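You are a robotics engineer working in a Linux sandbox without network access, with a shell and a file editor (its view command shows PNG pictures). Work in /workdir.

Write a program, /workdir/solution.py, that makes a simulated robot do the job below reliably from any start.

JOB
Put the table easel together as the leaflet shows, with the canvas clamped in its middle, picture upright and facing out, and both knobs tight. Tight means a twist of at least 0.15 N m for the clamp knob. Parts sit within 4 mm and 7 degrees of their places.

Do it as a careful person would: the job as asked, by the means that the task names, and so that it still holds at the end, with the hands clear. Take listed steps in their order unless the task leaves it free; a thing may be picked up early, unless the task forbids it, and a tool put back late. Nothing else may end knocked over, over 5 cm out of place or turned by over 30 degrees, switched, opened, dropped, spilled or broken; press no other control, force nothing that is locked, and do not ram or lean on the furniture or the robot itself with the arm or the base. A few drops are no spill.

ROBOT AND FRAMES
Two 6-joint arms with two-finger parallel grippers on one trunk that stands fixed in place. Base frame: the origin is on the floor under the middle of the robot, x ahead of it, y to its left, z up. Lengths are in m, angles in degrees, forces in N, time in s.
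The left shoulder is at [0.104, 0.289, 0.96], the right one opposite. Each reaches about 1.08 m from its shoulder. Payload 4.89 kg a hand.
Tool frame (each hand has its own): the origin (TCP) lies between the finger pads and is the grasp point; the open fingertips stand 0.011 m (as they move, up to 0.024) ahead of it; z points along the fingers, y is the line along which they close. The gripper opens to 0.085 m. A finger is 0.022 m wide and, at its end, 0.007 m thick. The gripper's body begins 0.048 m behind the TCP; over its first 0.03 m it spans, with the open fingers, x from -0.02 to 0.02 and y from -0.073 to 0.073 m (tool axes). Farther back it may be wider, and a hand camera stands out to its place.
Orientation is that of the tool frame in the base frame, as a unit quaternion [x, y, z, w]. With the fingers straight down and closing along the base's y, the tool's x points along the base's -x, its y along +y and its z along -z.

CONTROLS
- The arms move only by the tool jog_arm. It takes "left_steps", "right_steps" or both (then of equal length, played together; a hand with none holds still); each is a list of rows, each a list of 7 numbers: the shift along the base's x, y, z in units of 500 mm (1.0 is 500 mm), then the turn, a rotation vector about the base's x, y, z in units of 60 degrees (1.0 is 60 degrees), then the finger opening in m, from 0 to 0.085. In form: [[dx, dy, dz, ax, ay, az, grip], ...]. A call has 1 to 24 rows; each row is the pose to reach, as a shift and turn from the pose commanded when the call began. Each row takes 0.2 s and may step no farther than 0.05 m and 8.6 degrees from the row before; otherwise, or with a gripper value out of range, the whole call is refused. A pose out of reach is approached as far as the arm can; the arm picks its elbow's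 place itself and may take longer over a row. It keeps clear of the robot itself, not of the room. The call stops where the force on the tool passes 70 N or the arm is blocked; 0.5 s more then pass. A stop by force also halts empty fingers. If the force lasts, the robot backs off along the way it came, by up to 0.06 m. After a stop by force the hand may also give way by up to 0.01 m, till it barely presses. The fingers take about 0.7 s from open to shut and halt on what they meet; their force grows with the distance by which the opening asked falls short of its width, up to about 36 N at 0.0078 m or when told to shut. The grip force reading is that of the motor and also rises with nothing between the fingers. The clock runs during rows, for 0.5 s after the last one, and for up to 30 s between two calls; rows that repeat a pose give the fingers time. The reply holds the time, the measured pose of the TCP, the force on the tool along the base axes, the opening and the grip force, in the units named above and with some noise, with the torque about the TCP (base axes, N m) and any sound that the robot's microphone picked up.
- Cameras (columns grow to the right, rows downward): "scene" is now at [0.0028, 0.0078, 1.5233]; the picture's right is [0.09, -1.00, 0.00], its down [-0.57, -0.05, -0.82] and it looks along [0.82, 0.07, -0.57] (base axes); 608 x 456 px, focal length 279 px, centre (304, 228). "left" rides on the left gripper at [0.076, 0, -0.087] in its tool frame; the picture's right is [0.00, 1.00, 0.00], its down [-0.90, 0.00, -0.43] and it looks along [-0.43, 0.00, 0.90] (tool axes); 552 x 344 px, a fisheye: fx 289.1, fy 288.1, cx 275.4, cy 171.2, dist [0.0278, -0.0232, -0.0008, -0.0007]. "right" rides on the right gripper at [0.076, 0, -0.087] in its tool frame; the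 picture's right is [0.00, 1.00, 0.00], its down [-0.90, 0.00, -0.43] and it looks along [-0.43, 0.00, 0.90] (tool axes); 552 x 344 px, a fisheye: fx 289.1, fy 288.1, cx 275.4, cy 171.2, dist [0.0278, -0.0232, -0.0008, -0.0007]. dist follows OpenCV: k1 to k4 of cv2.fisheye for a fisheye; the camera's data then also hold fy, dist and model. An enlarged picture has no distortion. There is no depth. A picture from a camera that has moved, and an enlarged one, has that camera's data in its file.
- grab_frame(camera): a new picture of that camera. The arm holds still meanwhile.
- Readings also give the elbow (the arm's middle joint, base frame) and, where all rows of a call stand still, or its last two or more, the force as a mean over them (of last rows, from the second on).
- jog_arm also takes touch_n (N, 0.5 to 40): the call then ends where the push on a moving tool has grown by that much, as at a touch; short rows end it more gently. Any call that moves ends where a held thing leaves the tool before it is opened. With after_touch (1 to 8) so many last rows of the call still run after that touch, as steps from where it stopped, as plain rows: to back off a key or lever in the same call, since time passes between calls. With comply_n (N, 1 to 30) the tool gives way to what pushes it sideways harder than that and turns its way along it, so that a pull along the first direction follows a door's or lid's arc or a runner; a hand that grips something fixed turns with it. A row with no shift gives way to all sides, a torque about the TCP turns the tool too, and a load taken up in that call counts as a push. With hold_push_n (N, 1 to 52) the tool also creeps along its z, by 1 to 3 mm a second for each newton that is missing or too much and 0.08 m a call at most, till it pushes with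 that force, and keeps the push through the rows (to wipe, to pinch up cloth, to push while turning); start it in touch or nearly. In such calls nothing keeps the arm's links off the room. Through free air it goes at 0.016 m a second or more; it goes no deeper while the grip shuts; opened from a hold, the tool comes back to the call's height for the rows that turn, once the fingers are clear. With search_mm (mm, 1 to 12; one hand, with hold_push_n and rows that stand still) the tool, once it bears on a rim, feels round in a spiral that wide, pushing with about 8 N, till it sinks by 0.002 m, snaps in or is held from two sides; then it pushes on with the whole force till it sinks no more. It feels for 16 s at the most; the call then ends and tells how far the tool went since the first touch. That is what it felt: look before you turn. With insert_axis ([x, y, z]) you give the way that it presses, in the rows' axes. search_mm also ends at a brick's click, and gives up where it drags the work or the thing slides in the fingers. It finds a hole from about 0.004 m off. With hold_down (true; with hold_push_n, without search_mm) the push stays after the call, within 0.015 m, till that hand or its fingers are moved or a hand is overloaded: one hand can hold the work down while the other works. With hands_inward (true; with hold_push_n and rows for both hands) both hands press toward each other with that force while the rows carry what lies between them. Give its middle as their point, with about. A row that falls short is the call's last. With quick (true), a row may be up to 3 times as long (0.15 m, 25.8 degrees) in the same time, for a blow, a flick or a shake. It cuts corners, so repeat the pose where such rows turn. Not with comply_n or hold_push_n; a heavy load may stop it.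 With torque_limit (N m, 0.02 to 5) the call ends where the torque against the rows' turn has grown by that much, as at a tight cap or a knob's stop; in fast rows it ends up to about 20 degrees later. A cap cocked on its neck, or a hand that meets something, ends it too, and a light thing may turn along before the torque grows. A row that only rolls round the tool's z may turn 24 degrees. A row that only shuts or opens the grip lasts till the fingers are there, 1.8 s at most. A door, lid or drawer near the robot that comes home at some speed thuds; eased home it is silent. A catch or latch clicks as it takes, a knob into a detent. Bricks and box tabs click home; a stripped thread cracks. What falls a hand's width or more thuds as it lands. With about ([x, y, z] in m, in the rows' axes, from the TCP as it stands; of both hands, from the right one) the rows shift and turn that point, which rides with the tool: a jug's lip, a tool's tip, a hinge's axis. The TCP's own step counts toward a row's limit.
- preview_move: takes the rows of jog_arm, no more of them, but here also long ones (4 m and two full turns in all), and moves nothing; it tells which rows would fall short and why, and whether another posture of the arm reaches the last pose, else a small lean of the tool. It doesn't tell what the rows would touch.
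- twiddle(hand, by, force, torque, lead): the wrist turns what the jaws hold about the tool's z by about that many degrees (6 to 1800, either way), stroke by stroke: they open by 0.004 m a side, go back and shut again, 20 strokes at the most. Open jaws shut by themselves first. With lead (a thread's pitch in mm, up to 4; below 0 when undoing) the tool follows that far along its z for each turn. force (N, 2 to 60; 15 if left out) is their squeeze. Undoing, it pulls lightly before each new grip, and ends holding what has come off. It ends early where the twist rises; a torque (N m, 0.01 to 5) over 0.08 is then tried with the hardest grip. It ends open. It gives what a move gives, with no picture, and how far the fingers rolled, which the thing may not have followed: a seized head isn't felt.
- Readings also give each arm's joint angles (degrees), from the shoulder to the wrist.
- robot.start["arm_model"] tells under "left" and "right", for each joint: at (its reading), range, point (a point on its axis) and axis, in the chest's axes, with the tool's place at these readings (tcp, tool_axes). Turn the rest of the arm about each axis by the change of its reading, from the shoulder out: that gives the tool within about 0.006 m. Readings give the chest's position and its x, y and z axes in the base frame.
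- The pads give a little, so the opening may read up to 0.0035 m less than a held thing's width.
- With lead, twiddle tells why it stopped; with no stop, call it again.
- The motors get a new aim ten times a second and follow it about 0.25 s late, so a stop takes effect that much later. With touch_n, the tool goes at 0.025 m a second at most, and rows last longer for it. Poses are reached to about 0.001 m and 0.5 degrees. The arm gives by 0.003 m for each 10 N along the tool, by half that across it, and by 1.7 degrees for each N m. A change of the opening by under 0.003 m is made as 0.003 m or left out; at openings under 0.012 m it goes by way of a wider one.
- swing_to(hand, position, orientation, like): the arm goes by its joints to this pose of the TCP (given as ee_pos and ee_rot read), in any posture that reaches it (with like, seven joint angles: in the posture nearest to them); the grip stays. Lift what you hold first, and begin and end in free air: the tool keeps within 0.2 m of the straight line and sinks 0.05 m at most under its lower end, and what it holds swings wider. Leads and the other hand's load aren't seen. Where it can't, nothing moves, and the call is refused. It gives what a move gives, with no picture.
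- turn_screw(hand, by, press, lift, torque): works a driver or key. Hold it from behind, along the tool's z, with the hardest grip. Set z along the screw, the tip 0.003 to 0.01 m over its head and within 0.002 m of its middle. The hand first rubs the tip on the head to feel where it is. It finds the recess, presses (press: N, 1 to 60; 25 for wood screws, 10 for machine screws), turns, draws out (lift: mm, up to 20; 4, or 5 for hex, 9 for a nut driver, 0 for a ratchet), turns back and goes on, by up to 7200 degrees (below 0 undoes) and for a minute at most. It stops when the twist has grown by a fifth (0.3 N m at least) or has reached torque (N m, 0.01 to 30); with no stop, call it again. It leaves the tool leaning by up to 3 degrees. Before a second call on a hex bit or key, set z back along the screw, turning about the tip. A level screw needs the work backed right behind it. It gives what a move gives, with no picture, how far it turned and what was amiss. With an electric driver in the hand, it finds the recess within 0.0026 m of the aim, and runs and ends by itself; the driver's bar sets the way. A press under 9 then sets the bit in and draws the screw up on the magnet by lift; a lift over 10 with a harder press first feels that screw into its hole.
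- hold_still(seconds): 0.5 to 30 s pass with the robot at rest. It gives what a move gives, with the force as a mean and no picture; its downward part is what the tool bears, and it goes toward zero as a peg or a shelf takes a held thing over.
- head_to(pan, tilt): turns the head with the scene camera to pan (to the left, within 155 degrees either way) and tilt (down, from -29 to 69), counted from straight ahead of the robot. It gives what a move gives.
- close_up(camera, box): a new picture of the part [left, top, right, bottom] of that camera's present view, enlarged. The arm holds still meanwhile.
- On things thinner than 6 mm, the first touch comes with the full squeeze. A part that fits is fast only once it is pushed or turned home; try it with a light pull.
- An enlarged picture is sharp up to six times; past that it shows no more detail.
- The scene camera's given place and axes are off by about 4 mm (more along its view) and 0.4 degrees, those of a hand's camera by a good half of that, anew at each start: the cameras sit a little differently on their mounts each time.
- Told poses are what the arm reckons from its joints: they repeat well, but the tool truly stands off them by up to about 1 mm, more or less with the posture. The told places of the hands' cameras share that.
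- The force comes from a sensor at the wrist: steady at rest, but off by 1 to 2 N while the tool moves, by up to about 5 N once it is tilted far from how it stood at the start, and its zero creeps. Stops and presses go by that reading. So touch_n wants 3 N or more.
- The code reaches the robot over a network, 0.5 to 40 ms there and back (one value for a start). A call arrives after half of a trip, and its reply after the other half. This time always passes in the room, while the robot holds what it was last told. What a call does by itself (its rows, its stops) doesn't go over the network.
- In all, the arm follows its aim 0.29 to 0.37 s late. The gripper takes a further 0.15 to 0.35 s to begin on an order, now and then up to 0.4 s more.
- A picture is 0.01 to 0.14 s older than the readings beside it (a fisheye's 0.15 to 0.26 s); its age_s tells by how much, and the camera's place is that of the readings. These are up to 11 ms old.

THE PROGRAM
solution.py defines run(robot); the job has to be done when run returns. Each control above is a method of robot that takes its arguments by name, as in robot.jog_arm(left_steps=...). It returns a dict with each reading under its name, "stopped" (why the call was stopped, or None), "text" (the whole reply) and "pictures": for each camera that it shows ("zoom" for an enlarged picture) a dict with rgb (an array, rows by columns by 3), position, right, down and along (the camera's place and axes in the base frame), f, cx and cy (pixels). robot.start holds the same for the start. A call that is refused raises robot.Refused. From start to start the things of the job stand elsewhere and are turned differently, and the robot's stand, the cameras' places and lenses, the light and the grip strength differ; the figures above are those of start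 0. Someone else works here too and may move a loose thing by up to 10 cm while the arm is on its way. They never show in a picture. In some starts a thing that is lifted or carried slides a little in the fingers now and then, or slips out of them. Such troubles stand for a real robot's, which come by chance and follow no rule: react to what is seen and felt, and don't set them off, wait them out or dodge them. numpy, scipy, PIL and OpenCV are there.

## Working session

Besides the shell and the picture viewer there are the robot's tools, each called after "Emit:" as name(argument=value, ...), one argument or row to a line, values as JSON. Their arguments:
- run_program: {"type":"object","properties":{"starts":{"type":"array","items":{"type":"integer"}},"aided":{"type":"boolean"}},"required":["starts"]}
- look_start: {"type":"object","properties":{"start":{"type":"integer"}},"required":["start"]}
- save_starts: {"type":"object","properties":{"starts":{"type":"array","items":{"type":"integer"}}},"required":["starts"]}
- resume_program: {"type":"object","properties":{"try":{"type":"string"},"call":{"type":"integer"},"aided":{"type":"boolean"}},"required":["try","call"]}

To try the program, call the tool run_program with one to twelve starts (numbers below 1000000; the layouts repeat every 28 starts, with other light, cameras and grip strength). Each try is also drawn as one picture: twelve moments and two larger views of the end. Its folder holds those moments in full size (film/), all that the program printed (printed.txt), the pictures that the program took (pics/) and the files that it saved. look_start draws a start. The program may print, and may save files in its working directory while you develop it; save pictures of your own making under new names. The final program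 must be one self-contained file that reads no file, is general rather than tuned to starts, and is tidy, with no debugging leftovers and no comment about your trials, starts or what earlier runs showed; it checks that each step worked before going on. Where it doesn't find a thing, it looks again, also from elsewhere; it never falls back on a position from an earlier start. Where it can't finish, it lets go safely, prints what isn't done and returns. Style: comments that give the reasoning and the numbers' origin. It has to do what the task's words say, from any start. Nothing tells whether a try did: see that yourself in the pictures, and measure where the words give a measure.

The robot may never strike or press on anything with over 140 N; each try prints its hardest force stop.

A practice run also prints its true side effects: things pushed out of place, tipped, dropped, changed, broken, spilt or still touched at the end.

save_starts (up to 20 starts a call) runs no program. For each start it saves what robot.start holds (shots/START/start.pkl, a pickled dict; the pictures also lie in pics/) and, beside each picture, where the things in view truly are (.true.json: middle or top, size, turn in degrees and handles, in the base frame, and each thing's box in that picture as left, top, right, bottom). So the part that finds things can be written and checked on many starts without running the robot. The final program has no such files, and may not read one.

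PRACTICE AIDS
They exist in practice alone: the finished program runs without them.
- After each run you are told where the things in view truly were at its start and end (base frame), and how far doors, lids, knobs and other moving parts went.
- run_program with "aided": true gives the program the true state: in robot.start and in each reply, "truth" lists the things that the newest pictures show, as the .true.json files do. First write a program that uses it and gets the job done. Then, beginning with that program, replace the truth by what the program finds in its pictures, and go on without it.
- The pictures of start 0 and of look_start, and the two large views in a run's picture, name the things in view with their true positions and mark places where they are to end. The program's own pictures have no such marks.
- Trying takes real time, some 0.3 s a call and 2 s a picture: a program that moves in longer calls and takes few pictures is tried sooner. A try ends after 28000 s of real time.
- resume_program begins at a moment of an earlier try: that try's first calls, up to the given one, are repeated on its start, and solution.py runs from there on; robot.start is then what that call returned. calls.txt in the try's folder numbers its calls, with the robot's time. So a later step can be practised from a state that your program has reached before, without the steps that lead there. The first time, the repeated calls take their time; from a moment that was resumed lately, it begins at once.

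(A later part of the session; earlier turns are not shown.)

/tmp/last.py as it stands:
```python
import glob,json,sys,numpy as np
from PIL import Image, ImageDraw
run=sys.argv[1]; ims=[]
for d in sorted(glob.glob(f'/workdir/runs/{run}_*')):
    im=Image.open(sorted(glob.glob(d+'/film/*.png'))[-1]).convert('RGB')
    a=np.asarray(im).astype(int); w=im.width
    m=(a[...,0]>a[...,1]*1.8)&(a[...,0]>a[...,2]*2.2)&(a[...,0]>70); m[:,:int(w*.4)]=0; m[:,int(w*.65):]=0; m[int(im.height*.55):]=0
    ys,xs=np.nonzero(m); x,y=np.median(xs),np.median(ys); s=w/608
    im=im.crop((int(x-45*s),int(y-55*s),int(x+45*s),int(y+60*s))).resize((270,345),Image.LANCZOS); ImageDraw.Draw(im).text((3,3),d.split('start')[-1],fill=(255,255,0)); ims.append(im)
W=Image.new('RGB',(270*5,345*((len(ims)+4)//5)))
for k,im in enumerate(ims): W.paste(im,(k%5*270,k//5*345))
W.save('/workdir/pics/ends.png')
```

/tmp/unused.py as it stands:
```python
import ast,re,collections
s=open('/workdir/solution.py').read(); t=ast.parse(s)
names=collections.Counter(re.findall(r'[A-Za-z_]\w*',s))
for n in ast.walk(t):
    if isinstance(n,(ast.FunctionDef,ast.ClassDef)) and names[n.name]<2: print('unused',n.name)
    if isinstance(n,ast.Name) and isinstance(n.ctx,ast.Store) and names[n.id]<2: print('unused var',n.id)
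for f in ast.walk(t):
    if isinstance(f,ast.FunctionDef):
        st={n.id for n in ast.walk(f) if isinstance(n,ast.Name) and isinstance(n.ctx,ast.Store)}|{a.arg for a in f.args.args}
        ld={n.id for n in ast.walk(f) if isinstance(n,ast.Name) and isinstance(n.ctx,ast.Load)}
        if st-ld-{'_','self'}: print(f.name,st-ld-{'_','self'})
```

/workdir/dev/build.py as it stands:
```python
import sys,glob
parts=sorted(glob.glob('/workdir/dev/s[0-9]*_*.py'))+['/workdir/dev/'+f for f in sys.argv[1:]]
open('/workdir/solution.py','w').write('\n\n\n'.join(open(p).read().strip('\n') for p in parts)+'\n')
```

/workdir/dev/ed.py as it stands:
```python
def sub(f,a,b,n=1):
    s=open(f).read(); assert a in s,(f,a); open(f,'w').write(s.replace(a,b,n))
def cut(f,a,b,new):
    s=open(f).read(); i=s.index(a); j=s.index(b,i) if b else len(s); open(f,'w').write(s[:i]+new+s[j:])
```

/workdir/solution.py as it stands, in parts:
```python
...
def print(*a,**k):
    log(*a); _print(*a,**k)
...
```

```bash
cd /workdir/runs/042_start2016; cat log.txt | cut -c1-150
```

```text
[1956s c923] STOP jog_arm stopped in row 20 (left hand): the force on the tool changed by as much as was asked; the commanded pose now lies on the row
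[1967s c928] STOP jog_arm stopped in row 20 (left hand): the force on the tool changed by as much as was asked; the commanded pose now lies on the row
[1973s c929] pressed pegs
[1986s c936] inspect True -2.5 [ 0.04 -0.1   0.02] base [-0.7  -4.44  1.22] r[-1.17  0.08  0.46]
[2017s c946] pushed off cleat
[2026s c951] STOP jog_arm stopped in row 19 (left hand): the force on the tool changed by as much as was asked; the commanded pose now lies on the row
[2036s c956] STOP jog_arm stopped in row 19 (left hand): the force on the tool changed by as much as was asked; the commanded pose now lies on the row
[2042s c957] pressed pegs
[2061s c967] inspect True -2.5 False base [-0.7   2.24  0.  ] r[ 0.   -0.    0.13]
[2091s c975] centred canvas
[2099s c980] STOP jog_arm stopped in row 20 (left hand): the force on the tool changed by as much as was asked; the commanded pose now lies on the row
[2110s c985] STOP jog_arm stopped in row 20 (left hand): the force on the tool changed by as much as was asked; the commanded pose now lies on the row
[2116s c986] pressed pegs
[2131s c994] inspect True 0.1 False base [-0.44  2.38  0.  ] r[0.  0.  0.1]
[2131s c994] None
[2145s c999] see_lying [ -49.14 -188.53    2.1 ] r[  0.03  -0.39 -15.39]
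[2145s c999] is_mouth True
[2145s c999] == usable cup {'left': [0.2, 0.4, 0.55], 'right': [0.2, 0.2, 0.4, 0.4, 0.55, 0.62]} 0.0s
[2145s c999] pick ('right', 0.04, '[ 4.98 -0.   41.67] r[  -0. -160.   -0.]', array([0., 0., 1.]), 'skew', 0, 'passes', 0) 0.0s
[2150s c1002] see_lying [ -49.05 -189.01    1.9 ] r[ -0.17  -0.39 -15.45]
[2157s c1005] take True right 0.04 28.3 [-0.17  0.    0.08] r[ 0.    0.15 -0.  ]
[2174s c1011]   carry [ 0.38  1.01 21.97] r[ 0.19 -0.24 -0.12] F[-0.4 -1.3 -0.1] T[ 0.16 -0.01  0.05]
[2178s c1015] see_held 0.86 [(0.76, 128.0), (0.89, 262.0), (0.95, 17.0)] grasp [-4.57 -0.09 42.82] r[-177.2     0.03  -31.03]
[2178s c1015]   joint [-0.03  0.13 20.1 ] r[-0.02 -0.53 -0.24] F[ 0.4 -1.2 -0.5] T[0.16 0.09 0.05] []
[2181s c1016]   carry [-0.28  0.1  20.96] r[-0.11 -0.06  0.32] F[ 0.  -1.6 -0.5] T[0.23 0.03 0.07]
[2183s c1017]   carry [0.46 0.34 9.15] r[-0.03  0.05 -0.13] F[-0.2 -1.  -0. ] T[0.14 0.02 0.05]
[2186s c1018]   slide [0.47 0.24 1.45] r[-0.03  0.05 -0.13] F[ 0.3 -1.3  0.2] T[0.18 0.09 0.06]
[2186s c1019] STOP jog_arm stopped in row 8 (right hand): the force on the tool changed by as much as was asked; the commanded pose now lies on the ro
[2188s c1019]   slide [0.58 0.24 0.05] r[-0.03  0.05 -0.13] F[ 0.6 -1.7  0.8] T[0.22 0.09 0.08]
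[2207s c1029] see_lying [-21.6    1.99  12.39] r[-0.25 -0.2   0.12]
[2207s c1029] is_mouth True
[2207s c1029] DONE cup cpu 13
[2207s c1029] saved state0.pkl
```

```bash
cd /workdir/dev; python3 build.py; awk 'length>105 {print FILENAME": "FNR": "length}' s[0-9]*_*.py; python3 /tmp/unused.py; cd /workdir; python3 -c "import solution" && wc -l solution.py; grep -n "pegs_are_home\|settle_pegs" solution.py; sed -n '/^ROUNDS/,/^class Stud/p;/^# Putting right/,/^def inspect/p' solution.py; tail -25 solution.py; ls runs | sed 's/.*start//' | sort -n | uniq | tr '\n' ' '
```

```text
s8_easel.py: 635: 107
2594 solution.py
ROUNDS = (4, 7, 7, 7, 7, 7, 7)


class Stud(Seat):
# Putting right what has shifted while a hand was at work on the easel
# ---------------------------------------------------------------------------

def nudge(rig, hand, clear, near, end, force):
    """Brings the shut fingers from a clear pose near to a thing, pushes toward end, and goes back."""
    rig.ready_fingers(hand, 0)
    make_way(rig, hand, clear)
    rig.travel(hand, clear)
    rig.glide(hand, near, 5, touch_n=5, rest=1)
    rig.line(hand, end, 0.7, touch_n=force)
    rig.glide(hand, clear, 10)


def press_pegs(rig, hand="left"):
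    """Pushes both pegs home with an edge of the shut fingertips, which pass under the ledge."""
    for peg in (thing for thing in rig.easel if thing.kind is PEG):
        clear, near, past = (peg.seat.place() @ frame((PEG_HEAD + out) * MM * Z, leaning(105), Y)
                             @ pose((11 * MM, 0, -fingertip(0))) for out in (30, 9, -6))
        nudge(rig, hand, clear, near, past, 5)      # a peg slides at 2 N; over 6 N tips the easel


def inspect(rig, hand="right"):
                raise
    for kind in (CLAMP, CUP, KNOB, KNOB):
        rig.things.append(Thing(kind))
        with contextlib.suppress(Setback):              # it is looked for again when it is due
            locate(rig, rig.things[-1], views=views)


def run(robot):
    rig = Rig(robot)
    try:
        survey(rig)
        for seat in seats(rig):
            put_in(rig, seat)
            if seat.part.kind in (RAIL, KNOB):
                amiss = settle(rig)
        print("The easel is put together and both knobs are tight" + (f", but {amiss}." if amiss else "."))
    except (Setback, robot.Refused) as trouble:
        left = ", ".join(thing.kind.name for thing in rig.things if thing not in rig.easel)
        print(f"Not finished: {trouble}. Still to be fitted: {left or 'all parts'}.")
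    with contextlib.suppress(Setback, robot.Refused):
        for thing in rig.things:
            if thing.hand:
                set_down(rig, thing)
        if rig.things:
            clear_away(rig)
0 1 3 5 6 7 8 9 11 12 13 14 15 16 17 18 19 20 21 24 25 26 27 56 58 59 60 65 68 85 86 89 92 95 96 99 100 101 102 103 104 106 107 1010 1012 1013 1017 1018 1021 1028 1032 1033 1035 2016 2017 2018 2019 2022 2023 2024 2027 2030 2043 3036 3039 3040 3041 3042 3043 3045 3046 3047 3050 
```

```bash
cd /workdir/dev; cat > /tmp/e.py <<'E'
from ed import *
sub('s8_easel.py','''        print("The easel is put together and both knobs are tight" + (f", but {amiss}." if amiss else "."))
''','''        print(f"Not finished: {amiss}." if amiss else "The easel is put together, both knobs tight.")
''')
E
PYTHONPATH=. python3 /tmp/e.py; python3 build.py; awk 'length>105' ../solution.py; cd ..; python3 -c "import solution" && cp solution.py dev/solution_043.py
```

```text
(no output)
```

Emit:
run_program(
  starts=[4036,4037,4041,4042,4044,4045,4048,4052,4053,4056,4057,4058],
)

```text
start 4036: the program ran to its end; ended at 1968 s after 949 calls; force stops 0; side effects: none; picture: runs/043_start4036/film.png
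truly, at the start (base frame, m): easel upright middle [0.835, 0.406, 0.757], turned -90.0 degrees; ledge peg middle [0.715, 0.251, 0.768], turned -90.0 degrees; easel upright middle [0.835, 0.346, 0.757], turned -90.0 degrees; ledge peg middle [0.715, 0.151, 0.768], turned -90.0 degrees; easel ledge middle [0.805, 0.477, 0.753], turned 0.0 degrees; painted canvas middle [0.945, -0.079, 0.807], turned -90.0 degrees; canvas clamp middle [0.843, -0.018, 0.753], turned -85.0 degrees; easel top rail middle [0.805, 0.566, 0.748], turned 0.0 degrees; rinsing cup middle [0.705, -0.188, 0.763], turned -34.0 degrees; clamp knob middle [0.87, -0.162, 0.75], turned 62.0 degrees; clamp knob middle [0.806, -0.206, 0.75], turned -167.0 degrees; manikin hand middle [0.805, -0.284, 0.764], turned -90.0 degrees; manikin waist middle [0.723, -0.379, 0.751], turned -90.0 degrees; manikin forearm middle [0.805, -0.349, 0.77], turned -90.0 degrees; manikin hips middle [0.905, -0.274, 0.777], turned -90.0 degrees; manikin upper arm middle [0.805, -0.414, 0.776], turned -90.0 degrees
truly, at the end (base frame, m): easel upright middle [0.909, 0.256, 0.916], turned -91.0 degrees; ledge peg middle [0.891, 0.256, 0.845], turned 84.0 degrees; easel upright middle [0.908, 0.146, 0.916], turned -91.0 degrees; ledge peg middle [0.89, 0.146, 0.845], turned 84.0 degrees; easel ledge middle [0.891, 0.202, 0.864], turned -91.0 degrees; painted canvas middle [0.897, 0.201, 0.934], turned -91.0 degrees; canvas clamp middle [0.916, 0.2, 1.001], turned -91.0 degrees; easel top rail middle [0.933, 0.202, 1.044], turned -91.0 degrees; rinsing cup middle [0.814, 0.202, 0.774], turned 92.0 degrees; clamp knob middle [0.934, 0.145, 1.058], turned 83.0 degrees; clamp knob middle [0.936, 0.255, 1.058], turned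 157.0 degrees; manikin waist middle [0.723, -0.379, 0.751], turned -90.0 degrees
The easel is put together, both knobs tight.

start 4037: the program ran to its end; ended at 2031 s after 931 calls; force stops 0; side effects: none; picture: runs/043_start4037/film.png
truly, at the start (base frame, m): easel upright middle [0.785, 0.356, 0.757], turned -90.0 degrees; ledge peg middle [0.665, 0.201, 0.768], turned -90.0 degrees; easel upright middle [0.785, 0.296, 0.757], turned -90.0 degrees; ledge peg middle [0.665, 0.101, 0.768], turned -90.0 degrees; easel ledge middle [0.755, 0.427, 0.753], turned 0.0 degrees; painted canvas middle [0.895, -0.129, 0.807], turned -90.0 degrees; canvas clamp middle [0.968, -0.123, 0.745], turned 79.0 degrees; easel top rail middle [0.755, 0.516, 0.748], turned 0.0 degrees; rinsing cup middle [0.769, -0.234, 0.763], turned 58.0 degrees; clamp knob middle [0.799, -0.052, 0.75], turned -15.0 degrees; clamp knob middle [0.631, -0.068, 0.75], turned 165.0 degrees; manikin hand middle [0.755, -0.334, 0.764], turned -90.0 degrees; manikin waist middle [0.673, -0.429, 0.751], turned -90.0 degrees; manikin forearm middle [0.755, -0.399, 0.77], turned -90.0 degrees
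truly, at the end (base frame, m): easel upright middle [0.858, 0.205, 0.916], turned -90.0 degrees; ledge peg middle [0.84, 0.206, 0.845], turned 85.0 degrees; easel upright middle [0.858, 0.096, 0.916], turned -90.0 degrees; ledge peg middle [0.84, 0.095, 0.845], turned 85.0 degrees; easel ledge middle [0.841, 0.151, 0.864], turned -90.0 degrees; painted canvas middle [0.846, 0.151, 0.934], turned -90.0 degrees; canvas clamp middle [0.866, 0.15, 1.001], turned -90.0 degrees; easel top rail middle [0.882, 0.152, 1.044], turned -90.0 degrees; rinsing cup middle [0.764, 0.151, 0.774], turned -78.0 degrees; clamp knob middle [0.884, 0.095, 1.058], turned 138.0 degrees; clamp knob middle [0.885, 0.205, 1.058], turned 135.0 degrees; manikin waist middle [0.673, -0.429, 0.751], turned -90.0 degrees; manikin upper arm middle [0.755, -0.464, 0.776], turned -90.0 degrees; manikin forearm middle [0.755, -0.399, 0.77], turned -90.0 degrees
truly, parts that move: dryer switch slides from 0 (shut) to 13 (open) mm: 0 at the start, 0 to 0 on the way, 0 at the end
Setback: no free way for the left arm.
The easel is put together, both knobs tight.

start 4041: the program ran to its end; ended at 1887 s after 888 calls; force stops 0; side effects: none; picture: runs/043_start4041/film.png
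truly, at the start (base frame, m): easel upright middle [0.785, 0.306, 0.757], turned -90.0 degrees; ledge peg middle [0.665, 0.151, 0.768], turned -90.0 degrees; easel upright middle [0.785, 0.246, 0.757], turned -90.0 degrees; ledge peg middle [0.665, 0.051, 0.768], turned -90.0 degrees; easel ledge middle [0.755, 0.377, 0.753], turned 0.0 degrees; painted canvas middle [0.895, -0.179, 0.807], turned -90.0 degrees; canvas clamp middle [0.808, -0.141, 0.753], turned 104.0 degrees; easel top rail middle [0.755, 0.466, 0.748], turned 0.0 degrees; rinsing cup middle [0.784, -0.273, 0.763], turned 111.0 degrees; clamp knob middle [0.719, -0.057, 0.75], turned 7.0 degrees; clamp knob middle [0.722, -0.291, 0.75], turned 156.0 degrees; easel base middle [0.822, 0.101, 0.776], turned -90.0 degrees; easel parts board middle [0.785, 0.101, 0.75], turned -90.0 degrees; easel leaflet middle [1.052, 0.321, 0.863], turned -90.0 degrees; manikin hand middle [0.755, -0.384, 0.764], turned -90.0 degrees
truly, at the end (base frame, m): easel upright middle [0.858, 0.156, 0.916], turned -91.0 degrees; ledge peg middle [0.84, 0.157, 0.845], turned -101.0 degrees; easel upright middle [0.856, 0.046, 0.916], turned -91.0 degrees; ledge peg middle [0.838, 0.047, 0.845], turned -101.0 degrees; easel ledge middle [0.84, 0.102, 0.864], turned -91.0 degrees; painted canvas middle [0.845, 0.103, 0.933], turned -91.0 degrees; canvas clamp middle [0.865, 0.101, 1.0], turned -91.0 degrees; easel top rail middle [0.882, 0.102, 1.044], turned -91.0 degrees; rinsing cup middle [0.763, 0.103, 0.774], turned -27.0 degrees; clamp knob middle [0.883, 0.046, 1.058], turned 24.0 degrees; clamp knob middle [0.884, 0.156, 1.058], turned 176.0 degrees; manikin waist middle [0.673, -0.479, 0.751], turned -90.0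 degrees; manikin upper arm middle [0.755, -0.514, 0.776], turned -90.0 degrees; manikin forearm middle [0.755, -0.449, 0.77], turned -90.0 degrees; manikin hand middle [0.755, -0.384, 0.764], turned -90.0 degrees
Setback: the upright slipped out of the fingers.
The easel is put together, both knobs tight.

start 4042: the program ran to its end; ended at 1823 s after 883 calls; force stops 0; side effects: none; picture: runs/043_start4042/film.png
truly, at the start (base frame, m): easel upright middle [0.835, 0.306, 0.757], turned -90.0 degrees; ledge peg middle [0.715, 0.151, 0.768], turned -90.0 degrees; easel upright middle [0.835, 0.246, 0.757], turned -90.0 degrees; ledge peg middle [0.715, 0.051, 0.768], turned -90.0 degrees; easel ledge middle [0.805, 0.377, 0.753], turned 0.0 degrees; painted canvas middle [0.945, -0.179, 0.807], turned -90.0 degrees; canvas clamp middle [0.794, -0.258, 0.75], turned -38.0 degrees; easel top rail middle [0.805, 0.466, 0.748], turned 0.0 degrees; rinsing cup middle [0.776, -0.147, 0.763], turned 6.0 degrees; clamp knob middle [0.771, -0.065, 0.75], turned -35.0 degrees; clamp knob middle [0.702, -0.154, 0.75], turned 87.0 degrees; manikin hand middle [0.805, -0.384, 0.764], turned -90.0 degrees
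truly, at the end (base frame, m): easel upright middle [0.909, 0.155, 0.916], turned -90.0 degrees; ledge peg middle [0.891, 0.156, 0.845], turned 99.0 degrees; easel upright middle [0.908, 0.046, 0.916], turned -90.0 degrees; ledge peg middle [0.89, 0.046, 0.845], turned 100.0 degrees; easel ledge middle [0.891, 0.101, 0.864], turned -90.0 degrees; painted canvas middle [0.896, 0.1, 0.933], turned -90.0 degrees; canvas clamp middle [0.916, 0.1, 1.001], turned -90.0 degrees; easel top rail middle [0.933, 0.101, 1.044], turned -90.0 degrees; rinsing cup middle [0.814, 0.101, 0.774], turned 133.0 degrees; clamp knob middle [0.934, 0.046, 1.058], turned -95.0 degrees; clamp knob middle [0.935, 0.155, 1.058], turned 97.0 degrees; manikin waist middle [0.723, -0.479, 0.751], turned -90.0 degrees
Setback: the ledge slipped out of the fingers.
The easel is put together, both knobs tight.

start 4044: the program ran to its end; ended at 2022 s after 960 calls; force stops 0; side effects: none; picture: runs/043_start4044/film.png
truly, at the start (base frame, m): easel upright middle [0.885, 0.356, 0.757], turned -90.0 degrees; ledge peg middle [0.765, 0.201, 0.768], turned -90.0 degrees; easel upright middle [0.885, 0.296, 0.757], turned -90.0 degrees; ledge peg middle [0.765, 0.101, 0.768], turned -90.0 degrees; easel ledge middle [0.855, 0.427, 0.753], turned 0.0 degrees; painted canvas middle [0.995, -0.129, 0.807], turned -90.0 degrees; canvas clamp middle [0.796, -0.103, 0.75], turned -176.0 degrees; easel top rail middle [0.855, 0.516, 0.748], turned 0.0 degrees; rinsing cup middle [0.787, -0.227, 0.763], turned -116.0 degrees; clamp knob middle [0.897, -0.187, 0.75], turned -5.0 degrees; clamp knob middle [0.949, -0.12, 0.75], turned -138.0 degrees
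truly, at the end (base frame, m): easel upright middle [0.957, 0.206, 0.916], turned -91.0 degrees; ledge peg middle [0.939, 0.206, 0.845], turned 99.0 degrees; easel upright middle [0.955, 0.096, 0.916], turned -91.0 degrees; ledge peg middle [0.937, 0.096, 0.845], turned 109.0 degrees; easel ledge middle [0.939, 0.152, 0.864], turned -91.0 degrees; painted canvas middle [0.944, 0.152, 0.933], turned -91.0 degrees; canvas clamp middle [0.964, 0.151, 1.001], turned -91.0 degrees; easel top rail middle [0.981, 0.151, 1.044], turned -91.0 degrees; rinsing cup middle [0.862, 0.152, 0.774], turned -73.0 degrees; clamp knob middle [0.982, 0.096, 1.058], turned -28.0 degrees; clamp knob middle [0.983, 0.205, 1.058], turned 173.0 degrees
The easel is put together, both knobs tight.

start 4045: the program ran to its end; ended at 2212 s after 1015 calls; force stops 0; side effects: none; picture: runs/043_start4045/film.png
truly, at the start (base frame, m): easel upright middle [0.885, 0.406, 0.757], turned -90.0 degrees; ledge peg middle [0.765, 0.251, 0.768], turned -90.0 degrees; easel upright middle [0.885, 0.346, 0.757], turned -90.0 degrees; ledge peg middle [0.765, 0.151, 0.768], turned -90.0 degrees; easel ledge middle [0.855, 0.477, 0.753], turned 0.0 degrees; painted canvas middle [0.995, -0.079, 0.807], turned -90.0 degrees; canvas clamp middle [0.849, -0.147, 0.75], turned -95.0 degrees; easel top rail middle [0.855, 0.566, 0.748], turned 0.0 degrees; rinsing cup middle [0.73, -0.145, 0.763], turned -161.0 degrees; clamp knob middle [0.869, -0.003, 0.75], turned 103.0 degrees
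truly, at the end (base frame, m): easel upright middle [0.957, 0.257, 0.916], turned -90.0 degrees; ledge peg middle [0.939, 0.257, 0.845], turned 80.0 degrees; easel upright middle [0.958, 0.147, 0.916], turned -89.0 degrees; ledge peg middle [0.94, 0.148, 0.845], turned 81.0 degrees; easel ledge middle [0.94, 0.203, 0.864], turned -90.0 degrees; painted canvas middle [0.945, 0.204, 0.933], turned -90.0 degrees; canvas clamp middle [0.965, 0.202, 1.001], turned -90.0 degrees; easel top rail middle [0.981, 0.203, 1.044], turned -89.0 degrees; rinsing cup middle [0.863, 0.202, 0.774], turned -39.0 degrees; clamp knob middle [0.983, 0.257, 1.058], turned 70.0 degrees; clamp knob middle [0.984, 0.148, 1.058], turned 178.0 degrees
truly, parts that move: dryer switch slides from 0 (shut) to 13 (open) mm: 0 at the start, 0 to 0 on the way, 0 at the end
Setback: the upright didn't go in.
Setback: the top rail slipped out of the fingers.
Setback: the top rail didn't go in.
The easel is put together, both knobs tight.

start 4048: the program ran to its end; ended at 2025 s after 943 calls; force stops 0; side effects: none; picture: runs/043_start4048/film.png
truly, at the start (base frame, m): easel upright middle [0.835, 0.406, 0.757], turned -90.0 degrees; ledge peg middle [0.715, 0.251, 0.768], turned -90.0 degrees; easel upright middle [0.835, 0.346, 0.757], turned -90.0 degrees; ledge peg middle [0.715, 0.151, 0.768], turned -90.0 degrees; easel ledge middle [0.805, 0.477, 0.753], turned 0.0 degrees; painted canvas middle [0.945, -0.079, 0.807], turned -90.0 degrees; canvas clamp middle [0.775, -0.028, 0.75], turned -94.0 degrees; easel top rail middle [0.805, 0.566, 0.748], turned 0.0 degrees; rinsing cup middle [0.693, -0.094, 0.763], turned 16.0 degrees; clamp knob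 middle [0.823, -0.188, 0.75], turned -102.0 degrees; manikin hand middle [0.805, -0.284, 0.764], turned -90.0 degrees; manikin forearm middle [0.805, -0.349, 0.77], turned -90.0 degrees; manikin waist middle [0.723, -0.379, 0.751], turned -90.0 degrees; manikin hips middle [0.905, -0.274, 0.777], turned -90.0 degrees; manikin upper arm middle [0.805, -0.414, 0.776], turned -90.0 degrees; manikin thigh middle [0.905, -0.351, 0.788], turned -90.0 degrees
truly, at the end (base frame, m): easel upright middle [0.906, 0.256, 0.916], turned -91.0 degrees; ledge peg middle [0.888, 0.256, 0.845], turned 122.0 degrees; easel upright middle [0.905, 0.146, 0.916], turned -90.0 degrees; ledge peg middle [0.887, 0.146, 0.845], turned 121.0 degrees; easel ledge middle [0.888, 0.201, 0.864], turned -90.0 degrees; painted canvas middle [0.893, 0.2, 0.934], turned -90.0 degrees; canvas clamp middle [0.913, 0.2, 1.001], turned -90.0 degrees; easel top rail middle [0.93, 0.201, 1.044], turned -90.0 degrees; rinsing cup middle [0.812, 0.201, 0.774], turned -175.0 degrees; clamp knob middle [0.931, 0.256, 1.058], turned -82.0 degrees; clamp knob middle [0.931, 0.146, 1.058], turned 165.0 degrees; manikin waist middle [0.723, -0.379, 0.751], turned -90.0 degrees
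The easel is put together, both knobs tight.

start 4052: the program ran to its end; ended at 2405 s after 1073 calls; force stops 0; side effects: none; picture: runs/043_start4052/film.png
truly, at the start (base frame, m): easel upright middle [0.835, 0.306, 0.757], turned -90.0 degrees; ledge peg middle [0.715, 0.151, 0.768], turned -90.0 degrees; easel upright middle [0.835, 0.246, 0.757], turned -90.0 degrees; ledge peg middle [0.715, 0.051, 0.768], turned -90.0 degrees; easel ledge middle [0.805, 0.377, 0.753], turned 0.0 degrees; painted canvas middle [0.945, -0.179, 0.807], turned -90.0 degrees; canvas clamp middle [0.836, -0.169, 0.753], turned -90.0 degrees; easel top rail middle [0.805, 0.466, 0.748], turned 0.0 degrees; rinsing cup middle [0.724, -0.077, 0.763], turned 25.0 degrees; clamp knob middle [0.752, -0.151, 0.75], turned -123.0 degrees; clamp knob middle [0.661, -0.268, 0.743], turned 88.0 degrees; manikin hand middle [0.805, -0.384, 0.764], turned -90.0 degrees; manikin waist middle [0.723, -0.479, 0.751], turned -90.0 degrees; manikin forearm middle [0.805, -0.449, 0.77], turned -90.0 degrees; manikin hips middle [0.905, -0.374, 0.777], turned -90.0 degrees; manikin upper arm middle [0.805, -0.514, 0.776], turned -90.0 degrees
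truly, at the end (base frame, m): easel upright middle [0.908, 0.155, 0.916], turned -90.0 degrees; ledge peg middle [0.89, 0.155, 0.845], turned 80.0 degrees; easel upright middle [0.907, 0.045, 0.916], turned -90.0 degrees; ledge peg middle [0.889, 0.045, 0.845], turned 80.0 degrees; easel ledge middle [0.89, 0.101, 0.864], turned -90.0 degrees; painted canvas middle [0.895, 0.101, 0.933], turned -90.0 degrees; canvas clamp middle [0.915, 0.1, 1.0], turned -90.0 degrees; easel top rail middle [0.932, 0.101, 1.044], turned -90.0 degrees; rinsing cup middle [0.813, 0.101, 0.774], turned -125.0 degrees; clamp knob middle [0.933, 0.045, 1.058], turned -149.0 degrees; clamp knob middle [0.934, 0.155, 1.058], turned -97.0 degrees; manikin waist middle [0.723, -0.479, 0.751], turned -90.0 degrees
truly, parts that move: dryer switch slides from 0 (shut) to 13 (open) mm: 0 at the start, 0 to 0 on the way, 0 at the end
Setback: the upright didn't go in.
Setback: the upright isn't home.
The easel is put together, both knobs tight.

start 4053: the program ran to its end; ended at 2140 s after 1017 calls; force stops 0; side effects: none; picture: runs/043_start4053/film.png
truly, at the start (base frame, m): easel upright middle [0.785, 0.306, 0.757], turned -90.0 degrees; ledge peg middle [0.665, 0.151, 0.768], turned -90.0 degrees; easel upright middle [0.785, 0.246, 0.757], turned -90.0 degrees; ledge peg middle [0.665, 0.051, 0.768], turned -90.0 degrees; easel ledge middle [0.755, 0.377, 0.753], turned 0.0 degrees; painted canvas middle [0.895, -0.179, 0.807], turned -90.0 degrees; canvas clamp middle [0.786, -0.169, 0.753], turned -90.0 degrees; easel top rail middle [0.755, 0.466, 0.748], turned 0.0 degrees; rinsing cup middle [0.647, -0.234, 0.763], turned 10.0 degrees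; clamp knob middle [0.764, -0.052, 0.75], turned 73.0 degrees; easel parts board middle [0.785, 0.101, 0.75], turned -90.0 degrees; easel base middle [0.822, 0.101, 0.776], turned -90.0 degrees
truly, at the end (base frame, m): easel upright middle [0.858, 0.156, 0.916], turned -91.0 degrees; ledge peg middle [0.84, 0.156, 0.845], turned 87.0 degrees; easel upright middle [0.856, 0.046, 0.916], turned 89.0 degrees; ledge peg middle [0.838, 0.047, 0.845], turned 86.0 degrees; easel ledge middle [0.84, 0.102, 0.864], turned -91.0 degrees; painted canvas middle [0.845, 0.101, 0.934], turned -91.0 degrees; canvas clamp middle [0.865, 0.1, 1.001], turned -91.0 degrees; easel top rail middle [0.882, 0.102, 1.044], turned 89.0 degrees; rinsing cup middle [0.763, 0.103, 0.774], turned -126.0 degrees; clamp knob middle [0.882, 0.045, 1.058], turned 145.0 degrees; clamp knob middle [0.884, 0.155, 1.058], turned 23.0 degrees; manikin waist middle [0.673, -0.479, 0.751], turned -90.0 degrees; manikin upper arm middle [0.755, -0.514, 0.776], turned -90.0 degrees; manikin forearm middle [0.755, -0.449, 0.77], turned -90.0 degrees; manikin hand middle [0.755, -0.384, 0.764], turned -90.0 degrees
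truly, parts that move: dryer switch slides from 0 (shut) to 13 (open) mm: 0 at the start, 0 to 0 on the way, 0 at the end
Setback: the upright slipped out of the fingers.
Setback: the top rail slipped out of the fingers.
The easel is put together, both knobs tight.

start 4056: the program ran to its end; ended at 1891 s after 847 calls; force stops 0; side effects: none; picture: runs/043_start4056/film.png
truly, at the start (base frame, m): easel upright middle [0.785, 0.306, 0.757], turned -90.0 degrees; ledge peg middle [0.665, 0.151, 0.768], turned -90.0 degrees; easel upright middle [0.785, 0.246, 0.757], turned -90.0 degrees; ledge peg middle [0.665, 0.051, 0.768], turned -90.0 degrees; easel ledge middle [0.755, 0.377, 0.753], turned 0.0 degrees; painted canvas middle [0.895, -0.179, 0.807], turned -90.0 degrees; canvas clamp middle [0.783, -0.117, 0.753], turned 161.0 degrees; easel top rail middle [0.755, 0.466, 0.748], turned 0.0 degrees; rinsing cup middle [0.844, -0.269, 0.763], turned 115.0 degrees; clamp knob middle [0.967, -0.098, 0.738], turned 133.0 degrees; clamp knob middle [0.614, -0.185, 0.74], turned 8.0 degrees; manikin hand middle [0.755, -0.384, 0.764], turned -90.0 degrees; manikin waist middle [0.673, -0.479, 0.751], turned -90.0 degrees; manikin forearm middle [0.755, -0.449, 0.77], turned -90.0 degrees; manikin hips middle [0.855, -0.374, 0.777], turned -90.0 degrees
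truly, at the end (base frame, m): easel upright middle [0.858, 0.156, 0.916], turned -90.0 degrees; ledge peg middle [0.84, 0.156, 0.845], turned 97.0 degrees; easel upright middle [0.858, 0.046, 0.916], turned -90.0 degrees; ledge peg middle [0.84, 0.046, 0.845], turned 100.0 degrees; easel ledge middle [0.841, 0.101, 0.864], turned -90.0 degrees; painted canvas middle [0.846, 0.101, 0.933], turned -90.0 degrees; canvas clamp middle [0.866, 0.101, 1.0], turned -90.0 degrees; easel top rail middle [0.883, 0.102, 1.044], turned -90.0 degrees; rinsing cup middle [0.764, 0.101, 0.774], turned -26.0 degrees; clamp knob middle [0.884, 0.156, 1.058], turned 167.0 degrees; clamp knob middle [0.885, 0.046, 1.061], turned -46.0 degrees; manikin waist middle [0.673, -0.479, 0.751], turned -90.0 degrees; manikin upper arm middle [0.755, -0.514, 0.776], turned -90.0 degrees; manikin forearm middle [0.755, -0.449, 0.77], turned -90.0 degrees; manikin hand middle [0.755, -0.384, 0.764], turned -90.0 degrees
Setback: the clamp isn't seen in the fingers.
Setback: the clamp isn't seen in the fingers.
Setback: the clamp isn't seen in the fingers.
Setback: the clamp isn't seen in the fingers.
The easel is put together, both knobs tight.

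start 4057: the program ran to its end; ended at 1936 s after 921 calls; force stops 0; side effects: none; picture: runs/043_start4057/film.png
truly, at the start (base frame, m): easel upright middle [0.785, 0.306, 0.757], turned -90.0 degrees; ledge peg middle [0.665, 0.151, 0.768], turned -90.0 degrees; easel upright middle [0.785, 0.246, 0.757], turned -90.0 degrees; ledge peg middle [0.665, 0.051, 0.768], turned -90.0 degrees; easel ledge middle [0.755, 0.377, 0.753], turned 0.0 degrees; painted canvas middle [0.895, -0.179, 0.807], turned -90.0 degrees; canvas clamp middle [0.81, -0.062, 0.75], turned -179.0 degrees; easel top rail middle [0.755, 0.466, 0.748], turned 0.0 degrees; rinsing cup middle [0.965, -0.162, 0.756], turned -35.0 degrees; clamp knob middle [0.7, -0.23, 0.75], turned -12.0 degrees; clamp knob middle [0.722, -0.133, 0.75], turned -107.0 degrees; manikin hand middle [0.755, -0.384, 0.764], turned -90.0 degrees
truly, at the end (base frame, m): easel upright middle [0.858, 0.156, 0.916], turned -90.0 degrees; ledge peg middle [0.84, 0.156, 0.845], turned -95.0 degrees; easel upright middle [0.858, 0.046, 0.916], turned -89.0 degrees; ledge peg middle [0.841, 0.046, 0.845], turned -94.0 degrees; easel ledge middle [0.841, 0.102, 0.864], turned -90.0 degrees; painted canvas middle [0.846, 0.101, 0.934], turned -90.0 degrees; canvas clamp middle [0.866, 0.101, 1.001], turned -90.0 degrees; easel top rail middle [0.882, 0.102, 1.044], turned -89.0 degrees; rinsing cup middle [0.764, 0.1, 0.774], turned -40.0 degrees; clamp knob middle [0.884, 0.047, 1.058], turned -30.0 degrees; clamp knob middle [0.884, 0.156, 1.058], turned -153.0 degrees; manikin waist middle [0.673, -0.479, 0.751], turned -90.0 degrees; manikin upper arm middle [0.755, -0.514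, 0.776], turned -90.0 degrees; manikin forearm middle [0.755, -0.449, 0.77], turned -90.0 degrees; manikin hand middle [0.755, -0.384, 0.764], turned -90.0 degrees
Setback: the upright isn't home.
The easel is put together, both knobs tight.

start 4058: the program ran to its end; ended at 2049 s after 967 calls; force stops 0; side effects: none; picture: runs/043_start4058/film.png
truly, at the start (base frame, m): easel upright middle [0.835, 0.406, 0.757], turned -90.0 degrees; ledge peg middle [0.715, 0.251, 0.768], turned -90.0 degrees; easel upright middle [0.835, 0.346, 0.757], turned -90.0 degrees; ledge peg middle [0.715, 0.151, 0.768], turned -90.0 degrees; easel ledge middle [0.805, 0.477, 0.753], turned 0.0 degrees; painted canvas middle [0.945, -0.079, 0.807], turned -90.0 degrees; canvas clamp middle [1.026, -0.047, 0.745], turned -98.0 degrees; easel top rail middle [0.805, 0.566, 0.748], turned 0.0 degrees; rinsing cup middle [0.771, -0.105, 0.763], turned -132.0 degrees; clamp knob middle [0.681, -0.124, 0.75], turned -171.0 degrees; clamp knob middle [0.701, -0.198, 0.75], turned -24.0 degrees; manikin hand middle [0.805, -0.284, 0.764], turned -90.0 degrees; easel parts board middle [0.835, 0.201, 0.75], turned -90.0 degrees; manikin waist middle [0.723, -0.379, 0.751], turned -90.0 degrees; easel base middle [0.872, 0.201, 0.776], turned -90.0 degrees; manikin forearm middle [0.805, -0.349, 0.77], turned -90.0 degrees
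truly, at the end (base frame, m): easel upright middle [0.906, 0.256, 0.916], turned -91.0 degrees; ledge peg middle [0.888, 0.256, 0.845], turned -124.0 degrees; easel upright middle [0.905, 0.147, 0.916], turned -91.0 degrees; ledge peg middle [0.887, 0.146, 0.845], turned -124.0 degrees; easel ledge middle [0.888, 0.202, 0.864], turned -91.0 degrees; painted canvas middle [0.893, 0.201, 0.934], turned -90.0 degrees; canvas clamp middle [0.913, 0.201, 1.001], turned -91.0 degrees; easel top rail middle [0.93, 0.202, 1.044], turned -90.0 degrees; rinsing cup middle [0.812, 0.202, 0.774], turned -41.0 degrees; clamp knob middle [0.931, 0.256, 1.058], turned -172.0 degrees; clamp knob middle [0.93, 0.147, 1.058], turned -58.0 degrees; manikin waist middle [0.723, -0.379, 0.751], turned -90.0 degrees
Setback: the peg isn't home.
The easel is put together, both knobs tight.
```

```bash
cd /workdir; python3 /tmp/last.py 043; cd runs/043_start4056; ls pics | grep png | sed 's/_.*//' | sort -n | tr '\n' ' '; echo; awk '{print $1,$2,$4}' calls.txt | sed -n '480,850p' | awk '{printf "%s:%s%s ", $1,$2,($3=="jog_arm"?"":"("substr($3,1,5)")")}'
```

```text
000 000 000 003 004 006 009 012 014 018 021 024 028 032 036 037 038 041 043 047 052 055 057 061 066 070 086 087 088 097 098 099 108 123 124 125 134 135 136 144 155 156 157 166 167 168 174 185 186 187 196 197 198 205 215 216 229 230 249 250 251 253 254 255 258 259 260 270 271 272 277 293 294 295 302 303 304 309 318 319 326 327 333 334 341 342 352 354 356 358 360 364 376 377 392 393 394 397 398 399 407 408 409 415 427 428 442 443 444 452 453 454 476 477 478 486 497 498 499 534 580 581 582 583 601 602 603 613 626 629 636 650 651 652 685 734 815 847 848 849 850 868 869 870 874 877 888 889 890 898 899 900 904 
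480:1114.3 481:1116.0 482:1118.5 483:1120.8 484:1120.8(close) 485:1122.7 486:1124.1 487:1126.2 488:1127.5 489:1129.4 490:1134.1 491:1136.0 492:1136.8 493:1138.7 494:1140.5 495:1145.2 496:1147.1 497:1148.7 498:1151.0 499:1153.0 500:1154.1 501:1155.4 502:1158.3 503:1160.4 504:1161.7 505:1165.4 506:1166.7 507:1170.4 508:1171.7 509:1175.4 510:1176.7 511:1180.3 512:1181.6 513:1185.3 514:1186.6 515:1190.3 516:1191.8 517:1195.5 518:1196.8 519:1200.5 520:1202.0 521:1205.7 522:1207.0 523:1210.7 524:1212.0 525:1215.7 526:1217.0 527:1219.5 528:1221.8 529:1221.8(close) 530:1222.1(close) 531:1222.1(close) 532:1222.2(close) 533:1225.4 534:1226.8 535:1228.9 536:1230.2 537:1232.1 538:1236.6 539:1238.5 540:1239.4 541:1241.3 542:1243.2 543:1248.2 544:1250.0 545:1251.4 546:1255.7 547:1261.5 548:1262.8 549:1262.8(close) 550:1262.8(close) 551:1262.9(close) 552:1285.3 553:1288.7 554:1290.0 555:1290.9 556:1294.4 557:1295.5 558:1296.6 559:1297.9 560:1297.9(close) 561:1299.6 562:1302.5 563:1304.5 564:1307.2 565:1311.3 566:1314.0 567:1315.5 568:1318.6 569:1322.0 570:1323.8 571:1325.9 572:1328.0 573:1328.0(close) 574:1332.0 575:1333.3 576:1333.3(close) 577:1338.4 578:1340.1 579:1347.7 580:1349.2 581:1350.1 582:1351.4 583:1351.5(close) 584:1353.1 585:1356.0 586:1357.5 587:1360.2 588:1365.7 589:1366.8 590:1371.2 591:1372.3 592:1373.4 593:1374.9 594:1376.5 595:1382.5 596:1382.5(close) 597:1382.5(close) 598:1382.6(close) 599:1386.0 600:1391.4 601:1392.8 602:1396.3 603:1398.2 604:1400.5 605:1401.8 606:1403.9 607:1405.0 608:1406.8 609:1409.7 610:1411.0 611:1413.7 612:1416.0 613:1417.3 614:1421.8 615:1423.1 616:1427.7 617:1428.9 618:1433.5 619:1434.8 620:1439.3 621:1440.6 622:1445.1 623:1446.4 624:1450.9 625:1452.2 626:1456.7 627:1458.0 628:1461.1 629:1463.4 630:1463.4(close) 631:1465.2 632:1467.0 633:1469.2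 634:1470.5 635:1472.3 636:1477.0 637:1478.9 638:1479.8 639:1481.6 640:1483.5 641:1488.2 642:1490.1 643:1491.6 644:1493.4 645:1495.5 646:1496.8 647:1499.7 648:1502.0 649:1503.3 650:1507.8 651:1509.1 652:1513.6 653:1514.9 654:1519.4 655:1520.7 656:1525.2 657:1526.5 658:1531.0 659:1532.3 660:1536.8 661:1538.3 662:1542.8 663:1544.2 664:1548.7 665:1550.2 666:1554.7 667:1556.0 668:1560.5 669:1561.8 670:1566.3 671:1567.4 672:1571.9 673:1573.4 674:1577.9 675:1579.2 676:1582.3 677:1584.6 678:1584.6(close) 679:1586.3 680:1587.9 681:1590.0 682:1591.3 683:1593.2 684:1597.8 685:1599.7 686:1600.6 687:1602.4 688:1604.3 689:1608.9 690:1610.8 691:1612.5 692:1614.2 693:1616.3 694:1617.5 695:1620.5 696:1622.8 697:1624.0 698:1628.6 699:1629.8 700:1634.4 701:1635.7 702:1639.6 703:1640.9 704:1644.8 705:1646.0 706:1647.1 707:1648.2 708:1649.3 709:1650.4 710:1651.5 711:1652.6 712:1653.7 713:1654.8 714:1656.0 715:1657.3 716:1660.0 717:1661.3 718:1662.4 719:1663.5 720:1664.6 721:1665.7 722:1666.8 723:1667.9 724:1669.0 725:1670.0 726:1671.1 727:1672.2 728:1673.5 729:1676.2 730:1677.5 731:1678.6 732:1679.7 733:1680.8 734:1681.9 735:1683.1 736:1684.2 737:1685.4 738:1686.5 739:1687.6 740:1688.9 741:1691.0 742:1692.5 743:1693.6 744:1694.7 745:1695.8 746:1696.8 747:1697.9 748:1699.9 749:1701.8 750:1703.1 751:1704.2 752:1705.3 753:1706.4 754:1708.2 755:1709.3 756:1711.6 757:1711.6(close) 758:1713.2 759:1715.0 760:1717.1 761:1718.4 762:1720.3 763:1725.1 764:1727.0 765:1727.9 766:1729.7 767:1731.6 768:1736.3 769:1738.2 770:1740.0 771:1741.7 772:1743.8 773:1745.1 774:1748.0 775:1749.7 776:1751.2 777:1752.3 778:1753.4 779:1754.5 780:1755.8 781:1757.3 782:1758.6 783:1759.7 784:1760.8 785:1761.9 786:1763.2 787:1764.3 788:1766.6 789:1766.6(close) 790:1766.9(close) 791:1767.0(close) 792:1767.0(close) 793:1769.8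 794:1771.7 795:1773.8 796:1775.1 797:1777.0 798:1781.9 799:1783.8 800:1784.7 801:1786.5 802:1788.4 803:1792.8 804:1794.7 805:1796.2 806:1800.5 807:1806.6 808:1807.9 809:1807.9(close) 810:1808.0(close) 811:1808.0(close) 812:1816.2 813:1819.9 814:1821.4 815:1821.4(close) 816:1823.2 817:1827.2 818:1827.2(close) 819:1828.9 820:1831.8 821:1833.8 822:1836.5 823:1840.7 824:1841.8 825:1847.2 826:1848.8 827:1850.6 828:1855.1 829:1855.1(close) 830:1855.2(close) 831:1855.2(close) 832:1858.1 833:1860.0 834:1863.5 835:1865.3 836:1866.6 837:1868.7 838:1868.7(close) 839:1868.8(close) 840:1868.8(close) 841:1876.8 842:1877.9 843:1882.0 844:1882.0(close) 845:1884.2 846:1886.5 847:1890.7 
```

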